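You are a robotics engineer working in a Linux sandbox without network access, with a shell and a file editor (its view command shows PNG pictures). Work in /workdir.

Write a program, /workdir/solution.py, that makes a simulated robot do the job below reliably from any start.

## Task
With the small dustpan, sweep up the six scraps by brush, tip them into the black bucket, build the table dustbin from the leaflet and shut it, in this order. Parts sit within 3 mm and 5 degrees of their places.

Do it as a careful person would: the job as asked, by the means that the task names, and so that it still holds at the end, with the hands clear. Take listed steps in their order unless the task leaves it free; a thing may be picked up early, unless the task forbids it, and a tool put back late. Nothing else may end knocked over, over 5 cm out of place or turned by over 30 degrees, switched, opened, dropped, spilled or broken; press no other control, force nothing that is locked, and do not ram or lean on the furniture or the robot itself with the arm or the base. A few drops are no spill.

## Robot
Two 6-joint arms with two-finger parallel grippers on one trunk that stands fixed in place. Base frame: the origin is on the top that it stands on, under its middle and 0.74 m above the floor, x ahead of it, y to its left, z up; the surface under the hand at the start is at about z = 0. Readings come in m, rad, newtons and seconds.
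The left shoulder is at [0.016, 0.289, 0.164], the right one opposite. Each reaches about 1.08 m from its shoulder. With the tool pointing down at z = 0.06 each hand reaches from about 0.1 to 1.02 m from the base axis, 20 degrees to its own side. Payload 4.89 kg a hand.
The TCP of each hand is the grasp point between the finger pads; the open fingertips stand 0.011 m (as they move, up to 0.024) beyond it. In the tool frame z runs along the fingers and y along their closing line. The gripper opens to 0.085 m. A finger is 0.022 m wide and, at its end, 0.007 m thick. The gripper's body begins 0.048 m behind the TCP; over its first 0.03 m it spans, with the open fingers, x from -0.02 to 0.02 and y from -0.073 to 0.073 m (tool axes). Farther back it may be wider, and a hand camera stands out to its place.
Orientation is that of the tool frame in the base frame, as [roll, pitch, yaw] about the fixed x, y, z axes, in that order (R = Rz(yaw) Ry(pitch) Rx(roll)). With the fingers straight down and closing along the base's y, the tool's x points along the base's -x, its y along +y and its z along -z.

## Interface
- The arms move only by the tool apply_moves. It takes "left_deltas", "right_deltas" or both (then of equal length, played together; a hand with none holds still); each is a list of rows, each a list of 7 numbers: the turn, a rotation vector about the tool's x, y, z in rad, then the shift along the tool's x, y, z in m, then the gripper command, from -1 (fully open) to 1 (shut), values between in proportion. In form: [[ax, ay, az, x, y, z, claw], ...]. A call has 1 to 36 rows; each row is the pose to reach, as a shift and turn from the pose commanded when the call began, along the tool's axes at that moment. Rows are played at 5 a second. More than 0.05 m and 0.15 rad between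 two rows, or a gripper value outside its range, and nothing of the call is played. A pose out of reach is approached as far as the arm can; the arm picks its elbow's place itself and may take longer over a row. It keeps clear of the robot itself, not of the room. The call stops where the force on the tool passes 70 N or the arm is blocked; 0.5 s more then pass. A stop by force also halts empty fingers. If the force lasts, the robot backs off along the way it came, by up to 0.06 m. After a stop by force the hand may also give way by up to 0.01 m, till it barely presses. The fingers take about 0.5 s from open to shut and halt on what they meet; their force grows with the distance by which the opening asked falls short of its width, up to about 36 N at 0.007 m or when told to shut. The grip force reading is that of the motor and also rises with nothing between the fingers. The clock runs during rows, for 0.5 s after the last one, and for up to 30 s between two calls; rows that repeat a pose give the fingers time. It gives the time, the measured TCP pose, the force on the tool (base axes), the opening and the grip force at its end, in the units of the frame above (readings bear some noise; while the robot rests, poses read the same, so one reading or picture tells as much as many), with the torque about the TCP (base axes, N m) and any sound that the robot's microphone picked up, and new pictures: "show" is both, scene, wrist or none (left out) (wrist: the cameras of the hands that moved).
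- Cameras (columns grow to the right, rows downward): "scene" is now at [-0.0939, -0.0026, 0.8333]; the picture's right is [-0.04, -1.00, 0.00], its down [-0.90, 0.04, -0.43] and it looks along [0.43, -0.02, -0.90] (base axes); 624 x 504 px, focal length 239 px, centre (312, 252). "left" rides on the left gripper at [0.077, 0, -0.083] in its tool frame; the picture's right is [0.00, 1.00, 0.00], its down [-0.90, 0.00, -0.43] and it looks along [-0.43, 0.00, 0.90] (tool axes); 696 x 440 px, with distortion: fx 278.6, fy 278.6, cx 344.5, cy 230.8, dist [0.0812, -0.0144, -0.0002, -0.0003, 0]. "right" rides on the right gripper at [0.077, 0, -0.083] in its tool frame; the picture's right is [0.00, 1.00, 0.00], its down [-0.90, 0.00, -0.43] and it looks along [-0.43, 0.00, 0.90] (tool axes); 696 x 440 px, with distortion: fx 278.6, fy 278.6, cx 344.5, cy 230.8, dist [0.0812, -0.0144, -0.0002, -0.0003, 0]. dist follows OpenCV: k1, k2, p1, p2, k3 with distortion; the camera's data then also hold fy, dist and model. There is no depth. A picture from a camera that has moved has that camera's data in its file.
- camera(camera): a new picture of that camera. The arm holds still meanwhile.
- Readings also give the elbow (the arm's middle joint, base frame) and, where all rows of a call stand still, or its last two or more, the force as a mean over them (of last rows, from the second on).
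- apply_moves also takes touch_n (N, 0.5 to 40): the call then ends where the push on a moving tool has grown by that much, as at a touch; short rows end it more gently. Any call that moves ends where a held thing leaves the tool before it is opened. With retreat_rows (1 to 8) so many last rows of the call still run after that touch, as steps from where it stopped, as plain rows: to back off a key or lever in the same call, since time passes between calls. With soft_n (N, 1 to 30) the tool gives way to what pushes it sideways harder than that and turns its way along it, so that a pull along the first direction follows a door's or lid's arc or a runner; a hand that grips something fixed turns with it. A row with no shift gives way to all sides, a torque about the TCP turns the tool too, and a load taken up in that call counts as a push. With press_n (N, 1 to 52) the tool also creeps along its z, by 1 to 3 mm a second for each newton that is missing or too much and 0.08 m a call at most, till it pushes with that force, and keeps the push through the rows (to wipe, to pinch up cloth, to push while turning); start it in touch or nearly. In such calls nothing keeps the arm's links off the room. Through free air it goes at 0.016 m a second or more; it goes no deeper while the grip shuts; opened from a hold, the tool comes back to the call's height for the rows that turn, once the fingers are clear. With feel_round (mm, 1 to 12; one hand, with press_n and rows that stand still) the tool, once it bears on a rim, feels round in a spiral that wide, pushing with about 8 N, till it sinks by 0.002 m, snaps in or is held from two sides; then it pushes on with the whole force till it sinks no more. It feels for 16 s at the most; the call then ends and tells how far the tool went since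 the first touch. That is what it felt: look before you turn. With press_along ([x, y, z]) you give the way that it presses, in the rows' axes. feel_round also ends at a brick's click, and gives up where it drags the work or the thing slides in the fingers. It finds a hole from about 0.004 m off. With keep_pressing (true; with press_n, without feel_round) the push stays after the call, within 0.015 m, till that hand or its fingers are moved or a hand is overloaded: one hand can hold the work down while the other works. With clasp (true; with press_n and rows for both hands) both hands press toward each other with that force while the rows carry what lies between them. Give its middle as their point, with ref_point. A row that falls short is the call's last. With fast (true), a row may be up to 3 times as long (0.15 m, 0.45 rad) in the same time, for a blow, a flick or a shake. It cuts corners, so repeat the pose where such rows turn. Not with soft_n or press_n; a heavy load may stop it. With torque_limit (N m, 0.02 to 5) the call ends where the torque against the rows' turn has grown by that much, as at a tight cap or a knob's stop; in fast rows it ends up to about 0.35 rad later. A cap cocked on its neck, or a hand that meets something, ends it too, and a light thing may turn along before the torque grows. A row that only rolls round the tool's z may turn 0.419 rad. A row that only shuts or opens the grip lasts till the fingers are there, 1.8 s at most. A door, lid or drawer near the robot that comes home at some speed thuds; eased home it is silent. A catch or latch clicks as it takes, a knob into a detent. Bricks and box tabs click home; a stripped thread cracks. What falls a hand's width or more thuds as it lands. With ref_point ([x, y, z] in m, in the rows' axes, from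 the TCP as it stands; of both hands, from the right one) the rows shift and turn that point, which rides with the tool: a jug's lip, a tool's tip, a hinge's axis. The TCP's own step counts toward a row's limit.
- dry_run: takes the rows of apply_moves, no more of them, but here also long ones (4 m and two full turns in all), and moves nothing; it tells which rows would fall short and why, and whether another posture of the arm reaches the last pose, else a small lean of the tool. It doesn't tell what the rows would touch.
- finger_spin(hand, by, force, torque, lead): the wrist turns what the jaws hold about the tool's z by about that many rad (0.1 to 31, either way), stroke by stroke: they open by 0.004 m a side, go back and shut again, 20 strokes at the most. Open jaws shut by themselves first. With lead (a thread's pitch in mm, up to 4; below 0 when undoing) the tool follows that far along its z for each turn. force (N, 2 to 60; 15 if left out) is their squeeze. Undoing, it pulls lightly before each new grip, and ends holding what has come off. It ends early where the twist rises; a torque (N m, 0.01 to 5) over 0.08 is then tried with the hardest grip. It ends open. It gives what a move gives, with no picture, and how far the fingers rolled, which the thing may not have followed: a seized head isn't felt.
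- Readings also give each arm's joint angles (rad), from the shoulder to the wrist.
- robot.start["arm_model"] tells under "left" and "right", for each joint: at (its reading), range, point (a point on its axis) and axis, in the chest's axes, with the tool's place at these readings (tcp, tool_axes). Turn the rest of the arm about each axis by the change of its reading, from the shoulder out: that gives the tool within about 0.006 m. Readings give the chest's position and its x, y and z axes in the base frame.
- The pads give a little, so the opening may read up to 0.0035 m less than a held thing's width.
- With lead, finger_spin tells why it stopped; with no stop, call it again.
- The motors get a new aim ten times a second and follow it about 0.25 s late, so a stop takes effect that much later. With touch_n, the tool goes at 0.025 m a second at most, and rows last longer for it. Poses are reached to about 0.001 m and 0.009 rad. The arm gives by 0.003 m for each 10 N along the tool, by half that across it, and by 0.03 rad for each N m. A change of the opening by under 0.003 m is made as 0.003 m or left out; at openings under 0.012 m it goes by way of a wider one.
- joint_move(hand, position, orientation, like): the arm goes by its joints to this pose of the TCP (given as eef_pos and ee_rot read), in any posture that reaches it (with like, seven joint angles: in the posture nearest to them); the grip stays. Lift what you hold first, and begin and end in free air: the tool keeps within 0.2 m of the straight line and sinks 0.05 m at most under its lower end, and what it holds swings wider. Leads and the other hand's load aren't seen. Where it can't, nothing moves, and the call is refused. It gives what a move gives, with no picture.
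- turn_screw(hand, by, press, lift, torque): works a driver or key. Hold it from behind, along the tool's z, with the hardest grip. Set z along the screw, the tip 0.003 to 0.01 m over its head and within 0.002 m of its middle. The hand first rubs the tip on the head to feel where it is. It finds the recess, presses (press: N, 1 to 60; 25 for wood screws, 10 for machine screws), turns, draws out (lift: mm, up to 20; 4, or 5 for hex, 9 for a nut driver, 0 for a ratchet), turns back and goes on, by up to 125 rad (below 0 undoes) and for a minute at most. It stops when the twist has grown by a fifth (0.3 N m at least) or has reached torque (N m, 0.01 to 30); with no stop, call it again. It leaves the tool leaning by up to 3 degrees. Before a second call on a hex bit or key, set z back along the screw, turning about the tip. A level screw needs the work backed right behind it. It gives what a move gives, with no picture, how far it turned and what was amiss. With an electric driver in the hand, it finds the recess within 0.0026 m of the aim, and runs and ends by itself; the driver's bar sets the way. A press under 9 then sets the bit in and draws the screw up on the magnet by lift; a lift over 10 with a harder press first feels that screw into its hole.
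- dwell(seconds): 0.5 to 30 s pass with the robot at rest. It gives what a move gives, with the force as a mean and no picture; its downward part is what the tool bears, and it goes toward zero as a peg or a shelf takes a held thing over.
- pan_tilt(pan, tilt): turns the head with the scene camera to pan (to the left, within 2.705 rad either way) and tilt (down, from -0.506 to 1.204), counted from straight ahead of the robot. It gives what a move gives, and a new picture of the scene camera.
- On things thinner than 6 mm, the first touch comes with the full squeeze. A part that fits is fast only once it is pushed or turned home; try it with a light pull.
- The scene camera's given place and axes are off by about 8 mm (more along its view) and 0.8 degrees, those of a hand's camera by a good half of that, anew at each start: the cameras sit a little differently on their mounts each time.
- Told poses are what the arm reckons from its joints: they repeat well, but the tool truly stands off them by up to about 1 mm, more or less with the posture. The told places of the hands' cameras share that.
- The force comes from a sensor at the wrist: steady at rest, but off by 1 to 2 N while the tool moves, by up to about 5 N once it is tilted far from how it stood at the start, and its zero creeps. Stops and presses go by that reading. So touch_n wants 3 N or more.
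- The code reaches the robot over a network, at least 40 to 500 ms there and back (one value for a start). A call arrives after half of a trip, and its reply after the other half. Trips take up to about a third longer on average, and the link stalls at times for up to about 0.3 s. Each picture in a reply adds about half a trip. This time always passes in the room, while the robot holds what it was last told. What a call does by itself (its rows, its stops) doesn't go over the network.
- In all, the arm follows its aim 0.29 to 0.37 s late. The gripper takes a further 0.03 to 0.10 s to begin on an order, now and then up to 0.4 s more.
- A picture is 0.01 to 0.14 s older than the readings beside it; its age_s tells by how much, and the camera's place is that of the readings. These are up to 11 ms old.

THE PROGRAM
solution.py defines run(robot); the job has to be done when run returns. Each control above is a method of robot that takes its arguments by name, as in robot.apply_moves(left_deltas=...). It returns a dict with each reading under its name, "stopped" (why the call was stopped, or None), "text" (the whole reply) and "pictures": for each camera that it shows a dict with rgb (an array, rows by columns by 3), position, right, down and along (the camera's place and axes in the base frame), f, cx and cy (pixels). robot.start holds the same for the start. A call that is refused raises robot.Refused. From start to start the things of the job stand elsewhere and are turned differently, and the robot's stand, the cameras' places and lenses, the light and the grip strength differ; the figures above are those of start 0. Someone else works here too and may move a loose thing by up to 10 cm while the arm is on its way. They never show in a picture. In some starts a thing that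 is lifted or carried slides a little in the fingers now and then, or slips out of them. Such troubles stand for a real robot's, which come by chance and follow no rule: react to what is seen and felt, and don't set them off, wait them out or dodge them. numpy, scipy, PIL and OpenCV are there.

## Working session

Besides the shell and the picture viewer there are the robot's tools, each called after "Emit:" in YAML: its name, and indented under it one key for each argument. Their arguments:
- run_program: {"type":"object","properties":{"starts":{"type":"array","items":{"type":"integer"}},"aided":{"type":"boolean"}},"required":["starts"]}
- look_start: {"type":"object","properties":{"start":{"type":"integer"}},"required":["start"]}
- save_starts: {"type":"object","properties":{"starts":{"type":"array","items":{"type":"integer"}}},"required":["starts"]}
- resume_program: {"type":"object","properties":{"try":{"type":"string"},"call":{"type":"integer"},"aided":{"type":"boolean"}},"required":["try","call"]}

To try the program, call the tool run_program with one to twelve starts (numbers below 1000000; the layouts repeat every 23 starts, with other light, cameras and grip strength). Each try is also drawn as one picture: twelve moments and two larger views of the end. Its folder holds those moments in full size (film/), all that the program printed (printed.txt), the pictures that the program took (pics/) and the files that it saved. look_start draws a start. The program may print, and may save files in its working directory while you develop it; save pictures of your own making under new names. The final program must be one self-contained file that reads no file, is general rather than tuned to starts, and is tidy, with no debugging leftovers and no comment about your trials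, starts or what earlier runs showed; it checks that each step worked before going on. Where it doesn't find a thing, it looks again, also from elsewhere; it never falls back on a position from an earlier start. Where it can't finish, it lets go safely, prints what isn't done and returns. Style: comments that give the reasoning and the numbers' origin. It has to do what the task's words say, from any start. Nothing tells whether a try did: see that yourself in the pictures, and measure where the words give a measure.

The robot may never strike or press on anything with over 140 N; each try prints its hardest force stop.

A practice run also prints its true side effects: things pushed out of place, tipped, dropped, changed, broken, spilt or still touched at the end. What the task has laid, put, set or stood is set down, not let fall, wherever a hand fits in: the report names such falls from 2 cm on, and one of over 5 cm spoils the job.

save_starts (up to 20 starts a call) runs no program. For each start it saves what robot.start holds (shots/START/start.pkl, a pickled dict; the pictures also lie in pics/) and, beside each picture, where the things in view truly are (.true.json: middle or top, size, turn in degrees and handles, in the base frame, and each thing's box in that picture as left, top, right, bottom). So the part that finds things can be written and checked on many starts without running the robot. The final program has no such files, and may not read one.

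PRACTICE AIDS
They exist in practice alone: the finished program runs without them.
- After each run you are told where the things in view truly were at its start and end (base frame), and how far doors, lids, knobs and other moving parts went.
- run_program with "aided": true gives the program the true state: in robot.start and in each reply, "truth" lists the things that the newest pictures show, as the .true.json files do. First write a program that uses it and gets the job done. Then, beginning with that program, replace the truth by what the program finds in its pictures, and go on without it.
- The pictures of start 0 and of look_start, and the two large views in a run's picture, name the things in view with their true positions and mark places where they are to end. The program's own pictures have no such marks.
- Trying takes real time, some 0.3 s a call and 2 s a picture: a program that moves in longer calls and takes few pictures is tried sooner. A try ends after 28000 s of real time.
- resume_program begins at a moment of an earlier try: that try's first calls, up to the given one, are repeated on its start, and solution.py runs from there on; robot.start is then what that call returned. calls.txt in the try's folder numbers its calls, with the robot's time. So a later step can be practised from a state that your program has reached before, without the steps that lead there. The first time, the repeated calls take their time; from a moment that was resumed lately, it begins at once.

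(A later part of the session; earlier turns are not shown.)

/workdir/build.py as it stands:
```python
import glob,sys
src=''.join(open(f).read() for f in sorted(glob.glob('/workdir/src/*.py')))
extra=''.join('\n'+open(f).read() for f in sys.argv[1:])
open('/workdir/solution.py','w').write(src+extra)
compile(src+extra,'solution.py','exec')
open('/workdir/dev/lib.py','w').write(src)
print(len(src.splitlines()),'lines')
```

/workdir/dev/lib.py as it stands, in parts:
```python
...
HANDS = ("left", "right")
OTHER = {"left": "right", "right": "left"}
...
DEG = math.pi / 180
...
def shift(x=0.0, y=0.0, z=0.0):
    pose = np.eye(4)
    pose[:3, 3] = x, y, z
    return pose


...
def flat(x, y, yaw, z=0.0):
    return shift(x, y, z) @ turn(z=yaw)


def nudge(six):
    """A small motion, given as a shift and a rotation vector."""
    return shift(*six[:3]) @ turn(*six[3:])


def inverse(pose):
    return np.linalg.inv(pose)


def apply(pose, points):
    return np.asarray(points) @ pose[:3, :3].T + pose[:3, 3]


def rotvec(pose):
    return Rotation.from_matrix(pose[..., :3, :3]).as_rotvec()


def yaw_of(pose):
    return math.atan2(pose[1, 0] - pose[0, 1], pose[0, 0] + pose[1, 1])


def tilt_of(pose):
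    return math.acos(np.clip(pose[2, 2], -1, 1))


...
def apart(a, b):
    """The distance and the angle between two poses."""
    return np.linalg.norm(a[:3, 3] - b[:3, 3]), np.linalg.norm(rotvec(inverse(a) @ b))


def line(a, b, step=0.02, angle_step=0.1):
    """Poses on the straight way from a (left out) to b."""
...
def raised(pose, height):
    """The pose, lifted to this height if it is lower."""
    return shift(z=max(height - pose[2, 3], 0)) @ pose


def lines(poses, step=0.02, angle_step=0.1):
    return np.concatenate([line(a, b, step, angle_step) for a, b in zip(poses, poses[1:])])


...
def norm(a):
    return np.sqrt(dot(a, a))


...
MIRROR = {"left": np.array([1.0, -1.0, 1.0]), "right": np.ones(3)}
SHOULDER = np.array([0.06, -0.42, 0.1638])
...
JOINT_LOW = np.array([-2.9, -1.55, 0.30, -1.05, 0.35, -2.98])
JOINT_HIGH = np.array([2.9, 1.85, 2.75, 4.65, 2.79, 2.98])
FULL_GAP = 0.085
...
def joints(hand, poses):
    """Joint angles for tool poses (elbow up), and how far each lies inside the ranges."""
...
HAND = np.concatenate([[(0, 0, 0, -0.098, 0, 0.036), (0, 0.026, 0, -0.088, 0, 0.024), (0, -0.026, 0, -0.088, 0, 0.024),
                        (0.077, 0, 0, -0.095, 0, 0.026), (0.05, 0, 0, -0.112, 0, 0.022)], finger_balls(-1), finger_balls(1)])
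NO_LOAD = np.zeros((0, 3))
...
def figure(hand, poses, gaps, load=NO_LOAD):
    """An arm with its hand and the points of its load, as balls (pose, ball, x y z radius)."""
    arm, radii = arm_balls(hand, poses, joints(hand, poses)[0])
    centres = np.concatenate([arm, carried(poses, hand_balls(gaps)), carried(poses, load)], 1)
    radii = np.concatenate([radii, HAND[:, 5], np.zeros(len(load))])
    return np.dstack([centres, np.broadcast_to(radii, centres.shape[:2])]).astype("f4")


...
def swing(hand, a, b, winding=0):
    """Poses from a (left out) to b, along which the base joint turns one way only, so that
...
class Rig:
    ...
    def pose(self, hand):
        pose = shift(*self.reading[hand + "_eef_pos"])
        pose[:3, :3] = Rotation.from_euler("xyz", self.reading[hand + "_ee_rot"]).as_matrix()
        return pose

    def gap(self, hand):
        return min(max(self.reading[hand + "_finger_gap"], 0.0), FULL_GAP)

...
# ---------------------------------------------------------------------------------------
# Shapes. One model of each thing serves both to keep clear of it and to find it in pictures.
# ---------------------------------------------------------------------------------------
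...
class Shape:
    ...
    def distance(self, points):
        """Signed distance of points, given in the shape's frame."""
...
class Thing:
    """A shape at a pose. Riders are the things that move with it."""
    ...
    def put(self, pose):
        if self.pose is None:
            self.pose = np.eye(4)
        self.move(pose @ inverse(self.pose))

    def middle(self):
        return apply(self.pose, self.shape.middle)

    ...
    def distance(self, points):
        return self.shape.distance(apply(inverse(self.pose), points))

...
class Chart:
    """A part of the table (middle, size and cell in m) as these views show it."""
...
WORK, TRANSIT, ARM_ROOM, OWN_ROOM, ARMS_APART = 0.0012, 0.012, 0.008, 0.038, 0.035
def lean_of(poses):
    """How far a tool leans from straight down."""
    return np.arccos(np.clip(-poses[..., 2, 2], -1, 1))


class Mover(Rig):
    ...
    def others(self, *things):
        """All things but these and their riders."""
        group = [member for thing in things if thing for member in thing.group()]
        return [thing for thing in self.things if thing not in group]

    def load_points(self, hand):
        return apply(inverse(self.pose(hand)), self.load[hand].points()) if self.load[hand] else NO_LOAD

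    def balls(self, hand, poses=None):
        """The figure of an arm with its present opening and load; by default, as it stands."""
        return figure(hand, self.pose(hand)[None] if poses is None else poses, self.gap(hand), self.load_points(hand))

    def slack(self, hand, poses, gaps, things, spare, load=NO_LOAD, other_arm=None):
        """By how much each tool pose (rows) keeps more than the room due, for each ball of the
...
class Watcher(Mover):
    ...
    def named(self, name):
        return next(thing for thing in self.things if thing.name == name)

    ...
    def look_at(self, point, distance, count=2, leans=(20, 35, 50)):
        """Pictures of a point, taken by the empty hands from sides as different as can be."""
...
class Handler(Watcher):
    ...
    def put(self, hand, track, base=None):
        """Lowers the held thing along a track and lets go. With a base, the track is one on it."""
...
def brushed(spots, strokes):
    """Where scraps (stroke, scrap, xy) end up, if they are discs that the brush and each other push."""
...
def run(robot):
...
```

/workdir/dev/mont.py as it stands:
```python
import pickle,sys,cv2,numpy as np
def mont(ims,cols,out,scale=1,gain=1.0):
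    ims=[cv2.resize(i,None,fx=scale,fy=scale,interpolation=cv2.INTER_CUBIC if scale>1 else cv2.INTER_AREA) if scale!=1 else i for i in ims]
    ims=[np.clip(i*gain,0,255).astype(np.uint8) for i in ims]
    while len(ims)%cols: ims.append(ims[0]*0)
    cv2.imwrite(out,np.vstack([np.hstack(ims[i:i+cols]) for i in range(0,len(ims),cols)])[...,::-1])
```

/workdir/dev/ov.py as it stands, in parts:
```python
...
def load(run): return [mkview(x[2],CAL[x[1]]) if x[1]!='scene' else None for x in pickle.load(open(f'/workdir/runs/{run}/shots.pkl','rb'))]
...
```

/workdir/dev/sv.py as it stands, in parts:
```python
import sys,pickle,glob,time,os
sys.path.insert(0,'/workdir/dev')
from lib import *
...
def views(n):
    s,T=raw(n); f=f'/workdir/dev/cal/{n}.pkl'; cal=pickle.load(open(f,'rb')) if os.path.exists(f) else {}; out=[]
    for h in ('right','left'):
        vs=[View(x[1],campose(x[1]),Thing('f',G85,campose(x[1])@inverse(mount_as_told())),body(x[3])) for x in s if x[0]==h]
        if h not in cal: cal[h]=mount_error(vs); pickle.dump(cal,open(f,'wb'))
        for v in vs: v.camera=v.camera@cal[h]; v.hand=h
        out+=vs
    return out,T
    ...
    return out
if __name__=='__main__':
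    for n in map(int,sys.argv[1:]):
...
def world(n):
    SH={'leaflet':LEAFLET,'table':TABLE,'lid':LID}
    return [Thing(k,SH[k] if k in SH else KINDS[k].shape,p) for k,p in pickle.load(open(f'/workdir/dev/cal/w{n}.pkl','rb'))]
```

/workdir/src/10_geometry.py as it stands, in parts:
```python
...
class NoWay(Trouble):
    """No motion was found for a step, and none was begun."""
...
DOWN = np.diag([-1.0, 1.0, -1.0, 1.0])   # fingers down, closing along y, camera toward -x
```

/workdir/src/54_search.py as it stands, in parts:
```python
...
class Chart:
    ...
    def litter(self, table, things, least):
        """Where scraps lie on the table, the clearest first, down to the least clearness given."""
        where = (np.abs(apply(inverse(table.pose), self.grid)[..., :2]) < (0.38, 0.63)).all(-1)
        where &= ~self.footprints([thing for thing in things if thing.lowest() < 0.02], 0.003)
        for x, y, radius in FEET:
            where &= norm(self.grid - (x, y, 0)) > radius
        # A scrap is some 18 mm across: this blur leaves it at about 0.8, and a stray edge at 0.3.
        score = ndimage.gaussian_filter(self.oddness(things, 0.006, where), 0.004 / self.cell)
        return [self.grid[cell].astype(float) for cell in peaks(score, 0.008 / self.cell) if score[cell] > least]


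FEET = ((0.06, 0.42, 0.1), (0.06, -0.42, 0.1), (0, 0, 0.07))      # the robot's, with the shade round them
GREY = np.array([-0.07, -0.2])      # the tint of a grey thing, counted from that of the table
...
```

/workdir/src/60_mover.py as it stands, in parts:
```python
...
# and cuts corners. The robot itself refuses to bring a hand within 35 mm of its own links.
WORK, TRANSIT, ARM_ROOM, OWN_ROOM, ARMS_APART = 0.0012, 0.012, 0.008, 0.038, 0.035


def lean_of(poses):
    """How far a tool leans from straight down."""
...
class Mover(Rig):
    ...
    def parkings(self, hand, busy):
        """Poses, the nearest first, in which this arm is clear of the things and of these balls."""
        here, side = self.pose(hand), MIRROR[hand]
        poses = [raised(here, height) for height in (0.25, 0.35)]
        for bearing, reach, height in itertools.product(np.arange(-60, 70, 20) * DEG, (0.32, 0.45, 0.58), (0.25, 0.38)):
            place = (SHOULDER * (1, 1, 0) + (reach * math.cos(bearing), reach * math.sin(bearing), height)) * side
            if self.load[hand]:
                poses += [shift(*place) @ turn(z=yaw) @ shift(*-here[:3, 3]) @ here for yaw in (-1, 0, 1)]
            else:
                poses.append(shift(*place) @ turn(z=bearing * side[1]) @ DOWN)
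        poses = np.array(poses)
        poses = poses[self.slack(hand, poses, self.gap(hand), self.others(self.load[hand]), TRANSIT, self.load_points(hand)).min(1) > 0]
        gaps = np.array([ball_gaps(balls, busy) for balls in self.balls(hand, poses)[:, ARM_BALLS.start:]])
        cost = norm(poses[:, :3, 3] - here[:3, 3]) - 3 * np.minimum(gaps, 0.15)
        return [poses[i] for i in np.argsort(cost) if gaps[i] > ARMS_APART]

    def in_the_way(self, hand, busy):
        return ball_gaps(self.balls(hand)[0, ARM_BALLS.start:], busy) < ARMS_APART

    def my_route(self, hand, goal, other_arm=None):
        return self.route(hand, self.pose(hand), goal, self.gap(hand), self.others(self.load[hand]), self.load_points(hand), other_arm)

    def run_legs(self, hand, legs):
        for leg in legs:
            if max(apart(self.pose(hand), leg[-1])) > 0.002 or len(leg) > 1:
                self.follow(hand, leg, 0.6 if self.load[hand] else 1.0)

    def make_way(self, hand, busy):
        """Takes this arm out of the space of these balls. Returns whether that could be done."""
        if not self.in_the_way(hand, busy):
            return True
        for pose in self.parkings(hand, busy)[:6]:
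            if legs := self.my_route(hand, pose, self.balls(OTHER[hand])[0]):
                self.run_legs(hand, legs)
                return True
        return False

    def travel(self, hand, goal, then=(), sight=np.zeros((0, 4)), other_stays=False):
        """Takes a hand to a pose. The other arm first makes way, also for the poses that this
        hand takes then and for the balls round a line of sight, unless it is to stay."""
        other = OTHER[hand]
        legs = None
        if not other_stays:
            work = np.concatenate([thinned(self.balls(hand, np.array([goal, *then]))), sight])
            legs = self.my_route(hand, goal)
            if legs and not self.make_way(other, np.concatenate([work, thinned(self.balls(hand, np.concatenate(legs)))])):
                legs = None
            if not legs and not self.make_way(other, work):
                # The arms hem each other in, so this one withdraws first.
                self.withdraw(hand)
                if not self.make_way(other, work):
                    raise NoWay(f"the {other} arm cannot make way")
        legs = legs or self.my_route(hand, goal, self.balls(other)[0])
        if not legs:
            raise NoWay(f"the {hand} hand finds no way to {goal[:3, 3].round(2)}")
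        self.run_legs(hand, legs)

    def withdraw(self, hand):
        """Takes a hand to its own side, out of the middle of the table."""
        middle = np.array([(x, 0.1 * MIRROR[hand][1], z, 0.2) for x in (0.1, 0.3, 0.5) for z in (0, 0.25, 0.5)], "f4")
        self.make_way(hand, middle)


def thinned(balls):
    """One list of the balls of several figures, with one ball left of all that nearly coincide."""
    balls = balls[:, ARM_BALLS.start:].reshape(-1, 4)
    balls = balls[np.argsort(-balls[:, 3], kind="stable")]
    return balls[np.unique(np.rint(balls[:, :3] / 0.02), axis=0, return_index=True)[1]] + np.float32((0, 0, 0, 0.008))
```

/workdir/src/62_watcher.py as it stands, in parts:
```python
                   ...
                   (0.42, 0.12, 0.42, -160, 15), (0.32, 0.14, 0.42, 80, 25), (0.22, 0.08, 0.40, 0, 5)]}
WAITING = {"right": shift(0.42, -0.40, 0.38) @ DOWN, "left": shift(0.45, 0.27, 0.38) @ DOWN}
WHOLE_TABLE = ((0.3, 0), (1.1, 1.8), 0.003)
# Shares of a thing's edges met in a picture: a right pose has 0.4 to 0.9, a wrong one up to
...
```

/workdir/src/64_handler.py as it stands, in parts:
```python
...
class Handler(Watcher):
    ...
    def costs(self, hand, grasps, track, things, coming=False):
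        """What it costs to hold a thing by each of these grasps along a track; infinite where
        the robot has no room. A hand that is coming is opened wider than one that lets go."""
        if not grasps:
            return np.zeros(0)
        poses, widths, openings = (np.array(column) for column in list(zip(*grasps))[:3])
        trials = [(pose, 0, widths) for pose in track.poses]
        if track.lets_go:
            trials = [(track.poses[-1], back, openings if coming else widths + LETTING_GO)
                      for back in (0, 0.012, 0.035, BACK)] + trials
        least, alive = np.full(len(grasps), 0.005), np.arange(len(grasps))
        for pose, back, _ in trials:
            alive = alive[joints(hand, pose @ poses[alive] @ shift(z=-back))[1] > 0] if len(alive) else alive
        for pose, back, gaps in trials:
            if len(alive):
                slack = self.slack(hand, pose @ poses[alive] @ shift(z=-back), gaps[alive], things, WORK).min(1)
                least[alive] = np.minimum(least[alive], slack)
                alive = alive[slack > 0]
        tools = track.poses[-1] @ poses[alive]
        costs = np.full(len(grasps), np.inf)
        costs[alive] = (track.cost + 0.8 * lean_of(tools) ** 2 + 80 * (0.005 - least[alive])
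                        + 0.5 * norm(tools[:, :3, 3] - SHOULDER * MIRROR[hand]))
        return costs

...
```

```bash
cd /workdir && wc -l src/* && cat > dev/s5.py <<'E'
from sv import *
for n in map(int,sys.argv[1:]):
    vs,T=views(n); th=world(n); tab=th[-1]
    b=[t for t in th if t.name=='brush'][0].pose[:3,3]+[-0.17,0.09,0]
    c=Chart(vs,tab.pose[:2,3],(0.78,1.28),0.002).litter(tab,th[:-1],0.55)
    good=[p for p in c if norm(p-b)<0.14]
    pickle.dump(good,open(f'/workdir/dev/cal/s{n}.pkl','wb')); print(n,len(good),[np.round(p[:2],2).tolist() for p in c if norm(p-b)>=0.14],flush=True)
E
cat > dev/fake.py <<'E'
import sys,pickle,time,traceback,types
sys.path.insert(0,'/workdir/dev')
import lib
from lib import *
from sv import world
class Refused(Exception): pass
class Robot:
    Refused=Refused
    def __init__(s,n):
        s.start=pickle.load(open(f'/workdir/shots/{n}/start.pkl','rb')); s.r={k:v for k,v in s.start.items() if k!='pictures'}; s.width={h:0 for h in HANDS}; s.calls=0; s.rows=0
    def apply_moves(s,**o):
        s.calls+=1; r=dict(s.r,stopped=None,heard='snap' if o.get('press_n',0)>=10 else None)
        for h in HANDS:
            R=o.get(h+'_deltas')
            if not R: continue
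            assert 1<=len(R)<=36; R=np.array(R); s.rows+=len(R)
            P=np.array([nudge(np.r_[x[3:6],x[:3]]) for x in R]); Q=np.concatenate([[np.eye(4)],P]); D=inverse(Q[:-1])@Q[1:]
            if norm(D[:,:3,3]).max()>0.05 or norm(rotvec(D)).max()>0.15: raise Refused('row too long')
            p=shift(*r[h+'_eef_pos']); p[:3,:3]=Rotation.from_euler('xyz',r[h+'_ee_rot']).as_matrix(); s.path=(h,p@Q); p=p@P[-1]
            r[h+'_eef_pos']=p[:3,3]; r[h+'_ee_rot']=Rotation.from_matrix(p[:3,:3]).as_euler('xyz'); r[h+'_finger_gap']=max((1-R[-1,6])/2*FULL_GAP,s.width[h])
        s.r=r; return r
class Job(Builder):
    def __init__(s,robot,n): super().__init__(robot); s.n=n; s.pics=0; s.picks=[]; s.true=np.array(pickle.load(open(f'/workdir/dev/cal/s{n}.pkl','rb'))); s.strokes=0
    def look(s,hand): s.pics+=1; return types.SimpleNamespace(fingers=[Thing('f',None,s.pose(hand))],camera=np.eye(4))
    def take_stock(s,chart):
        s.things=world(s.n); s.table=s.named('table'); s.named('collar').riders=[s.named('lid')]
        if s.n==4: s.named('pan').put(flat(0.135,-0.635,165*DEG+math.pi)@shift(0,-0.0855))
    def follow_up(s,*a,**k): return True
    def inspect(s,t): s.look_at(t.middle(),0.17,3,(35,50)); s.inspected.append(t)
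    def find(s,t): s.missing.remove(t)
    def litter(s,*a): return list(s.true)
    def pan_is_empty(s): return True
    def pick(s,t,w):
        s.robot.width[w.hand]=0; g=s.grip
        def grip(h,gap):
            if gap==0: s.robot.width[h]=w.grasp.width
            return g(h,gap)
        s.grip=grip
        try: super().pick(t,w)
        finally: del s.grip
        s.picks.append(f'{t.name}:{w.hand[0]}{round(lean_of(s.pose(w.hand))/DEG)}/{round(lean_of(w.track.poses[-1]@w.grasp.pose)/DEG)}')
    def let_go(s,h,g): s.robot.width[h]=0; super().let_go(h,g)
    def send(s,steps,**o):
        st=super().send(steps,**o); h,P=s.robot.path
        if s.load[h] and s.load[h].name=='brush' and len(s.true):
            B=P@s.hold[h]
            if B[:,2,3].max()<0.008 and apart(B[0],B[-1])[0]>0.02:
                B=lines(B,0.003); sg=np.sign((B[-1,:3,3]-B[0,:3,3])@B[len(B)//2,:3,1]); s.strokes+=1
                rows=np.array([(b[0,3],b[1,3],yaw_of(b)+(sg<0)*math.pi) for b in B])
                s.true=np.c_[brushed(s.true[None,:,:2],rows[None])[0],np.zeros(len(s.true))]
                L=apply(inverse(s.named('pan').pose),s.true); s.true=s.true[~((L[:,1]>0.01)&(np.abs(L[:,0])<0.055))]
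        return st
lib.mount_error=lambda v:np.eye(4); lib.Chart=lambda *a:None
lib.fit=lambda t,*a,**k:(1-abs(tilt_of(t.pose)),100)
if __name__=='__main__':
  for n in map(int,sys.argv[1:]):
    t0=time.time(); r=Robot(n); J=[]; lib.Builder=lambda robot:(J.append(Job(robot,n)),J[0])[1]
    print(f'--- {n}',flush=True)
    try: lib.run(r)
    except Exception: traceback.print_exc(limit=-3,file=sys.stdout)
    j=J[0]; p=j.named('plinth').pose
    print(f'{time.time()-t0:.0f}s calls {r.calls} rows {r.rows} pics {j.pics} strokes {j.strokes} site {p[0,3]:.2f} {p[1,3]:.2f} {yaw_of(p)/DEG:.0f}',*j.picks,flush=True)
E
export OMP_NUM_THREADS=1; cd dev; (python3 s5.py 0 1 2 3 4 5 6 7 8 9 10 11 > /tmp/a.txt 2>&1 & python3 s5.py 12 13 14 15 16 17 18 19 20 21 22 > /tmp/b.txt 2>&1; wait); cat /tmp/a.txt /tmp/b.txt; timeout 500 python3 fake.py 0
```

```text
   116 src/10_geometry.py
   141 src/20_body.py
    91 src/30_rig.py
   113 src/40_shapes.py
    63 src/41_parts.py
   241 src/50_sight.py
    43 src/52_calibration.py
   214 src/54_search.py
    78 src/56_grasps.py
   172 src/60_mover.py
   182 src/62_watcher.py
   327 src/64_handler.py
   263 src/70_sweep.py
   227 src/80_build.py
    20 src/90_run.py
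  2291 total
0 6 []
1 6 [[0.55, -0.16], [0.53, -0.16], [0.45, -0.5]]
2 6 [[-0.0, -0.31], [-0.01, 0.29]]
3 5 [[0.13, -0.17]]
4 6 [[0.21, -0.62], [0.12, -0.73], [0.18, -0.7], [0.12, -0.6], [0.1, -0.6], [0.13, -0.58], [0.22, -0.67], [0.16, -0.58], [0.14, -0.65], [0.12, -0.52]]
5 6 []
6 5 [[0.39, -0.02]]
7 6 []
8 6 [[0.28, -0.46], [-0.01, 0.29], [-0.01, -0.31]]
9 6 []
10 6 [[-0.01, 0.29]]
11 6 []
12 6 []
13 6 []
14 6 [[-0.01, -0.32]]
15 6 [[0.45, -0.51], [0.46, -0.5]]
16 6 [[-0.01, 0.29]]
17 6 []
18 6 [[0.69, 0.29], [0.55, -0.18], [0.19, -0.4], [0.25, -0.4]]
19 6 []
20 5 [[0.42, -0.3]]
21 6 []
22 4 [[0.12, -0.11], [0.13, -0.04], [-0.02, 0.28]]
--- 0
Trouble: the left hand finds no way to [ 0.23 -0.39  0.11].
Trouble: the left hand finds no way to [ 0.23 -0.39  0.11].
Trouble: the left hand finds no way to [ 0.23 -0.39  0.11].
Trouble: the left hand finds no way to [ 0.23 -0.39  0.11].
Trouble: the left hand finds no way to [ 0.23 -0.39  0.11].
Trouble: the left hand finds no way to [ 0.23 -0.39  0.11].
Stopped: the left hand finds no way to [ 0.23 -0.39  0.11]. Not done: sweep the scraps into the bucket; lay the plinth; lay the rolls in; lay the pod in; click the shell on; hang the bucket in; lay the hoop on; click the collar on; click the hook on; click the comb on; click the label on; shut the lid; put the tools back.
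16s calls 23 rows 321 pics 15 strokes 0 site 0.19 -0.02 5
```

```bash
cd /workdir/dev && cat > why.py <<'E'
from lib import *
def why(job,hand,poses,gap=None,things=None,spare=TRANSIT,load=NO_LOAD,other=None):
    things=job.others(job.load[hand]) if things is None else things; gap=job.gap(hand) if gap is None else gap
    S=job.slack(hand,poses,gap,things,spare,load,other); nh=len(HAND)
    names=[f'arm{i+4}' for i in range(43)]+[f'hand{i}' for i in range(nh)]+['load']*len(load)+['joints','own','forearm','wrist','loadarm','mast','other']
    B=figure(hand,poses,gap,load)[:,4:]; out=[]
    for i,r in enumerate(S):
        if r.min()<0:
            c=r.argmin(); t=''
            if c<B.shape[1]: t=min(things,key=lambda t:t.distance(B[i,c:c+1,:3])[0]).name if things else ''
            if names[c]=='joints': q=joints(hand,poses[i:i+1])[0][0]; t=str(int(np.minimum(q-JOINT_LOW,JOINT_HIGH-q).argmin())+1)
            out.append(f'{i}:{names[c]}/{t}{r.min()*1000:.0f}')
    return f'n={len(poses)} '+' '.join(out[::1+len(out)//6])
E
cat > d1.py <<'E'
from fake import *
from why import why
n=int(sys.argv[1]); j=Job(Robot(n),n)
tr=j.travel
def travel(hand,goal,**k):
    try: tr(hand,goal,**k)
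    except NoWay as e:
        print(e,'from',j.pose(hand)[:3,3].round(2),'other',j.pose(OTHER[hand])[:3,3].round(2),'lean',lean_of(goal)/DEG,joints(hand,goal[None])[0].round(2))
        for oa in (None,j.balls(OTHER[hand])[0]):
            print(' ends',why(j,hand,np.array([j.pose(hand),goal]),load=j.load_points(hand),other=oa))
            print(' up',why(j,hand,line(goal,raised(goal,0.4)),load=j.load_points(hand),other=oa))
            print(' swing',why(j,hand,swing(hand,j.pose(hand),raised(goal,0.2)),load=j.load_points(hand),other=oa))
        raise SystemExit
j.travel=travel
lib.Builder=lambda r:j; lib.run(j.robot)
E
python3 d1.py 0
```

```text
the left hand finds no way to [ 0.23 -0.39  0.11] from [0.45 0.27 0.38] other [ 0.5  -0.05  0.25] lean 0.0 [[ 1.2   0.9   0.85  1.75  1.57 -2.87]]
 ends n=2 
 up n=15 9:joints/3-13 11:joints/3-30 13:joints/3-30
 swing n=65 56:joints/6-2 58:joints/6-12 60:joints/6-10
 ends n=2 
 up n=15 2:other/-8 5:other/-60 8:other/-89 11:other/-100 14:other/-61
 swing n=65 20:other/-7 28:other/-72 36:other/-94 44:other/-90 52:other/-101 60:other/-42
```

```bash
cd /workdir && python3 - <<'E'
s=open('src/60_mover.py').read()
a=s.index("    def make_way"); b=s.index("def thinned")
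s=s[:a]+'''    def make_way(self, hand, busy):
        """Legs that take this arm out of the space of these balls: each way that there is."""
        if not self.in_the_way(hand, busy):
            yield [self.pose(hand)[None]]
        for pose in self.parkings(hand, busy)[:5]:
            if legs := self.my_route(hand, pose, self.balls(OTHER[hand])[0]):
                yield legs

    def plan(self, hand, goal, work):
        """Legs on which the other arm makes way, and legs for this hand to its goal; or None.
        Best is if the other arm is clear of the shortest route, and not only of the work."""
        other = OTHER[hand]
        if legs := self.my_route(hand, goal):
            for aside in self.make_way(other, np.concatenate([work, thinned(self.balls(hand, np.concatenate(legs)))])):
                return aside, legs
            for aside in itertools.islice(self.make_way(other, work), 3):
                if legs := self.my_route(hand, goal, self.balls(other, aside[-1][-1:])[0]):
                    return aside, legs
        return None

    def travel(self, hand, goal, then=(), sight=np.zeros((0, 4), "f4"), other_stays=False):
        """Takes a hand to a pose. The other arm first makes way, also for the poses that this
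        hand takes then and for the balls round a line of sight, unless it is to stay."""
        if other_stays:
            plan = [], self.my_route(hand, goal, self.balls(OTHER[hand])[0])
        else:
            work = np.concatenate([thinned(self.balls(hand, np.array([goal, *then]))), sight])
            plan = self.plan(hand, goal, work)
            if not plan:
                # The arms may hem each other in, so that this one has to withdraw to its own side first.
                middle = np.array([(x, 0.1 * MIRROR[hand][1], z, 0.2) for x in (0.1, 0.3, 0.5) for z in (0, 0.25, 0.5)], "f4")
                self.run_legs(hand, next(self.make_way(hand, middle), []))
                plan = self.plan(hand, goal, work)
        if not plan or not plan[1]:
            raise NoWay(f"the {hand} hand finds no way to {goal[:3, 3].round(2)}")
        self.run_legs(OTHER[hand], plan[0])
        self.run_legs(hand, plan[1])


'''+s[b:]
s=s.replace("np.arange(-60, 70, 20) * DEG, (0.32, 0.45, 0.58), (0.25, 0.38))","np.arange(-140, 70, 20) * DEG, (0.3, 0.42, 0.55), (0.25, 0.38, 0.5))")
s=s.replace('''        cost = norm(poses[:, :3, 3] - here[:3, 3]) - 3 * np.minimum(gaps, 0.15)
''','''        # An arm that waits on its own side is least likely to be in the way again.
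        cost = 0.5 * norm(poses[:, :3, 3] - here[:3, 3]) + norm(poses[:, :3, 3] - WAITING[hand][:3, 3]) - 3 * np.minimum(gaps, 0.15)
''')
s=s.replace('''0.038, 0.035

''','''0.038, 0.035
WAITING = {"right": shift(0.42, -0.40, 0.38) @ DOWN, "left": shift(0.45, 0.27, 0.38) @ DOWN}

''')
s=s.replace('''        poses = np.array(poses)
        poses = poses[self.slack''','''        poses = np.array(poses)
        poses = poses[joints(hand, poses)[1] > 0]
        poses = poses[self.slack''')
open('src/60_mover.py','w').write(s)
s=open('src/62_watcher.py').read()
s=s.replace('''WAITING = {"right": shift(0.42, -0.40, 0.38) @ DOWN, "left": shift(0.45, 0.27, 0.38) @ DOWN}\n''','')
open('src/62_watcher.py','w').write(s)
s=open('src/64_handler.py').read()
s=s.replace("+ 0.5 * norm(tools[:, :3, 3] - SHOULDER * MIRROR[hand]))","+ norm(tools[:, :3, 3] - SHOULDER * MIRROR[hand]) ** 2)")
open('src/64_handler.py','w').write(s)
s=open('src/54_search.py').read()
s=s.replace("FEET = ((0.06, 0.42, 0.1), (0.06, -0.42, 0.1), (0, 0, 0.07))      # the robot's, with the shade round them",
"# The robot's feet, with the shade round them; each arm's column has a cable box behind it.\nFEET = ((0.06, 0.42, 0.1), (0.06, -0.42, 0.1), (0, 0, 0.07))")
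s=s.replace("# The robot's feet, with the shade round them; each arm's column has a cable box behind it.\nFEET = ((0.06, 0.42, 0.1), (0.06, -0.42, 0.1), (0, 0, 0.07))","FEET = ((0.06, 0.42, 0.1), (0.06, -0.42, 0.1), (0, 0, 0.07))      # the robot's, with the shade round them")
s=s.replace("(0.38, 0.63)).all(-1)\n","(0.38, 0.63)).all(-1) & (self.grid[..., 0] > 0.01)\n")
open('src/54_search.py','w').write(s)
E
python3 build.py; cd dev; export OMP_NUM_THREADS=1; timeout 550 python3 fake.py 0 > /tmp/a.txt 2>&1 & timeout 550 python3 fake.py 2 >/tmp/b.txt 2>&1; wait; cat /tmp/a.txt /tmp/b.txt | cut -c1-420
```

```text
2296 lines
--- 0
Trouble: no hand can take the label as it is needed.
Trouble: no hand can take the label as it is needed.
Stopped: no hand can take the label as it is needed. Not done: click the label on; shut the lid; put the tools back.
52s calls 366 rows 4030 pics 106 strokes 3 site 0.24 0.00 -90 pan:l0/0 bucket:l3/3 brush:r15/15 pan:r15/87 pan:r0/0 pan:l15/15 plinth:r0/0 roll:r0/0 roll:l0/0 pod:l0/0 shell:l0/0 bucket:l3/3 hoop:l0/0 collar:l0/0 hook:r15/15 comb:r12/15
--- 2
Stopped: there is no place to set the pan down. Not done: sweep the scraps into the bucket; lay the plinth; lay the rolls in; lay the pod in; click the shell on; hang the bucket in; lay the hoop on; click the collar on; click the hook on; click the comb on; click the label on; shut the lid; put the tools back.
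29s calls 150 rows 1738 pics 52 strokes 3 site 0.22 -0.00 55 roll:r0/0 label:r0/0 pan:l15/15 bucket:l15/15 brush:r15/15 pan:l0/72
```

```bash
cd /workdir; wc -l src/*.py; ls dev
```

```text
   116 src/10_geometry.py
   141 src/20_body.py
    91 src/30_rig.py
   113 src/40_shapes.py
    63 src/41_parts.py
   241 src/50_sight.py
    43 src/52_calibration.py
   214 src/54_search.py
    78 src/56_grasps.py
   178 src/60_mover.py
   181 src/62_watcher.py
   327 src/64_handler.py
   263 src/70_sweep.py
   227 src/80_build.py
    20 src/90_run.py
  2296 total
ba.py
base0.py
bound.pkl
cal
cal0.pkl
cam0.py
col.py
d1.py
fake.py
fitself.py
fitself2.py
fitself3.py
kin0.py
lib.py
meas.py
mont.py
ov.py
s1.py
s2.py
s3.py
s4.py
s5.py
show.py
siftcal.py
sv.py
t1.py
t2.py
t3.py
tune.py
tune2.py
why.py
x_a.py
x_lab.py
x_survey.py
```

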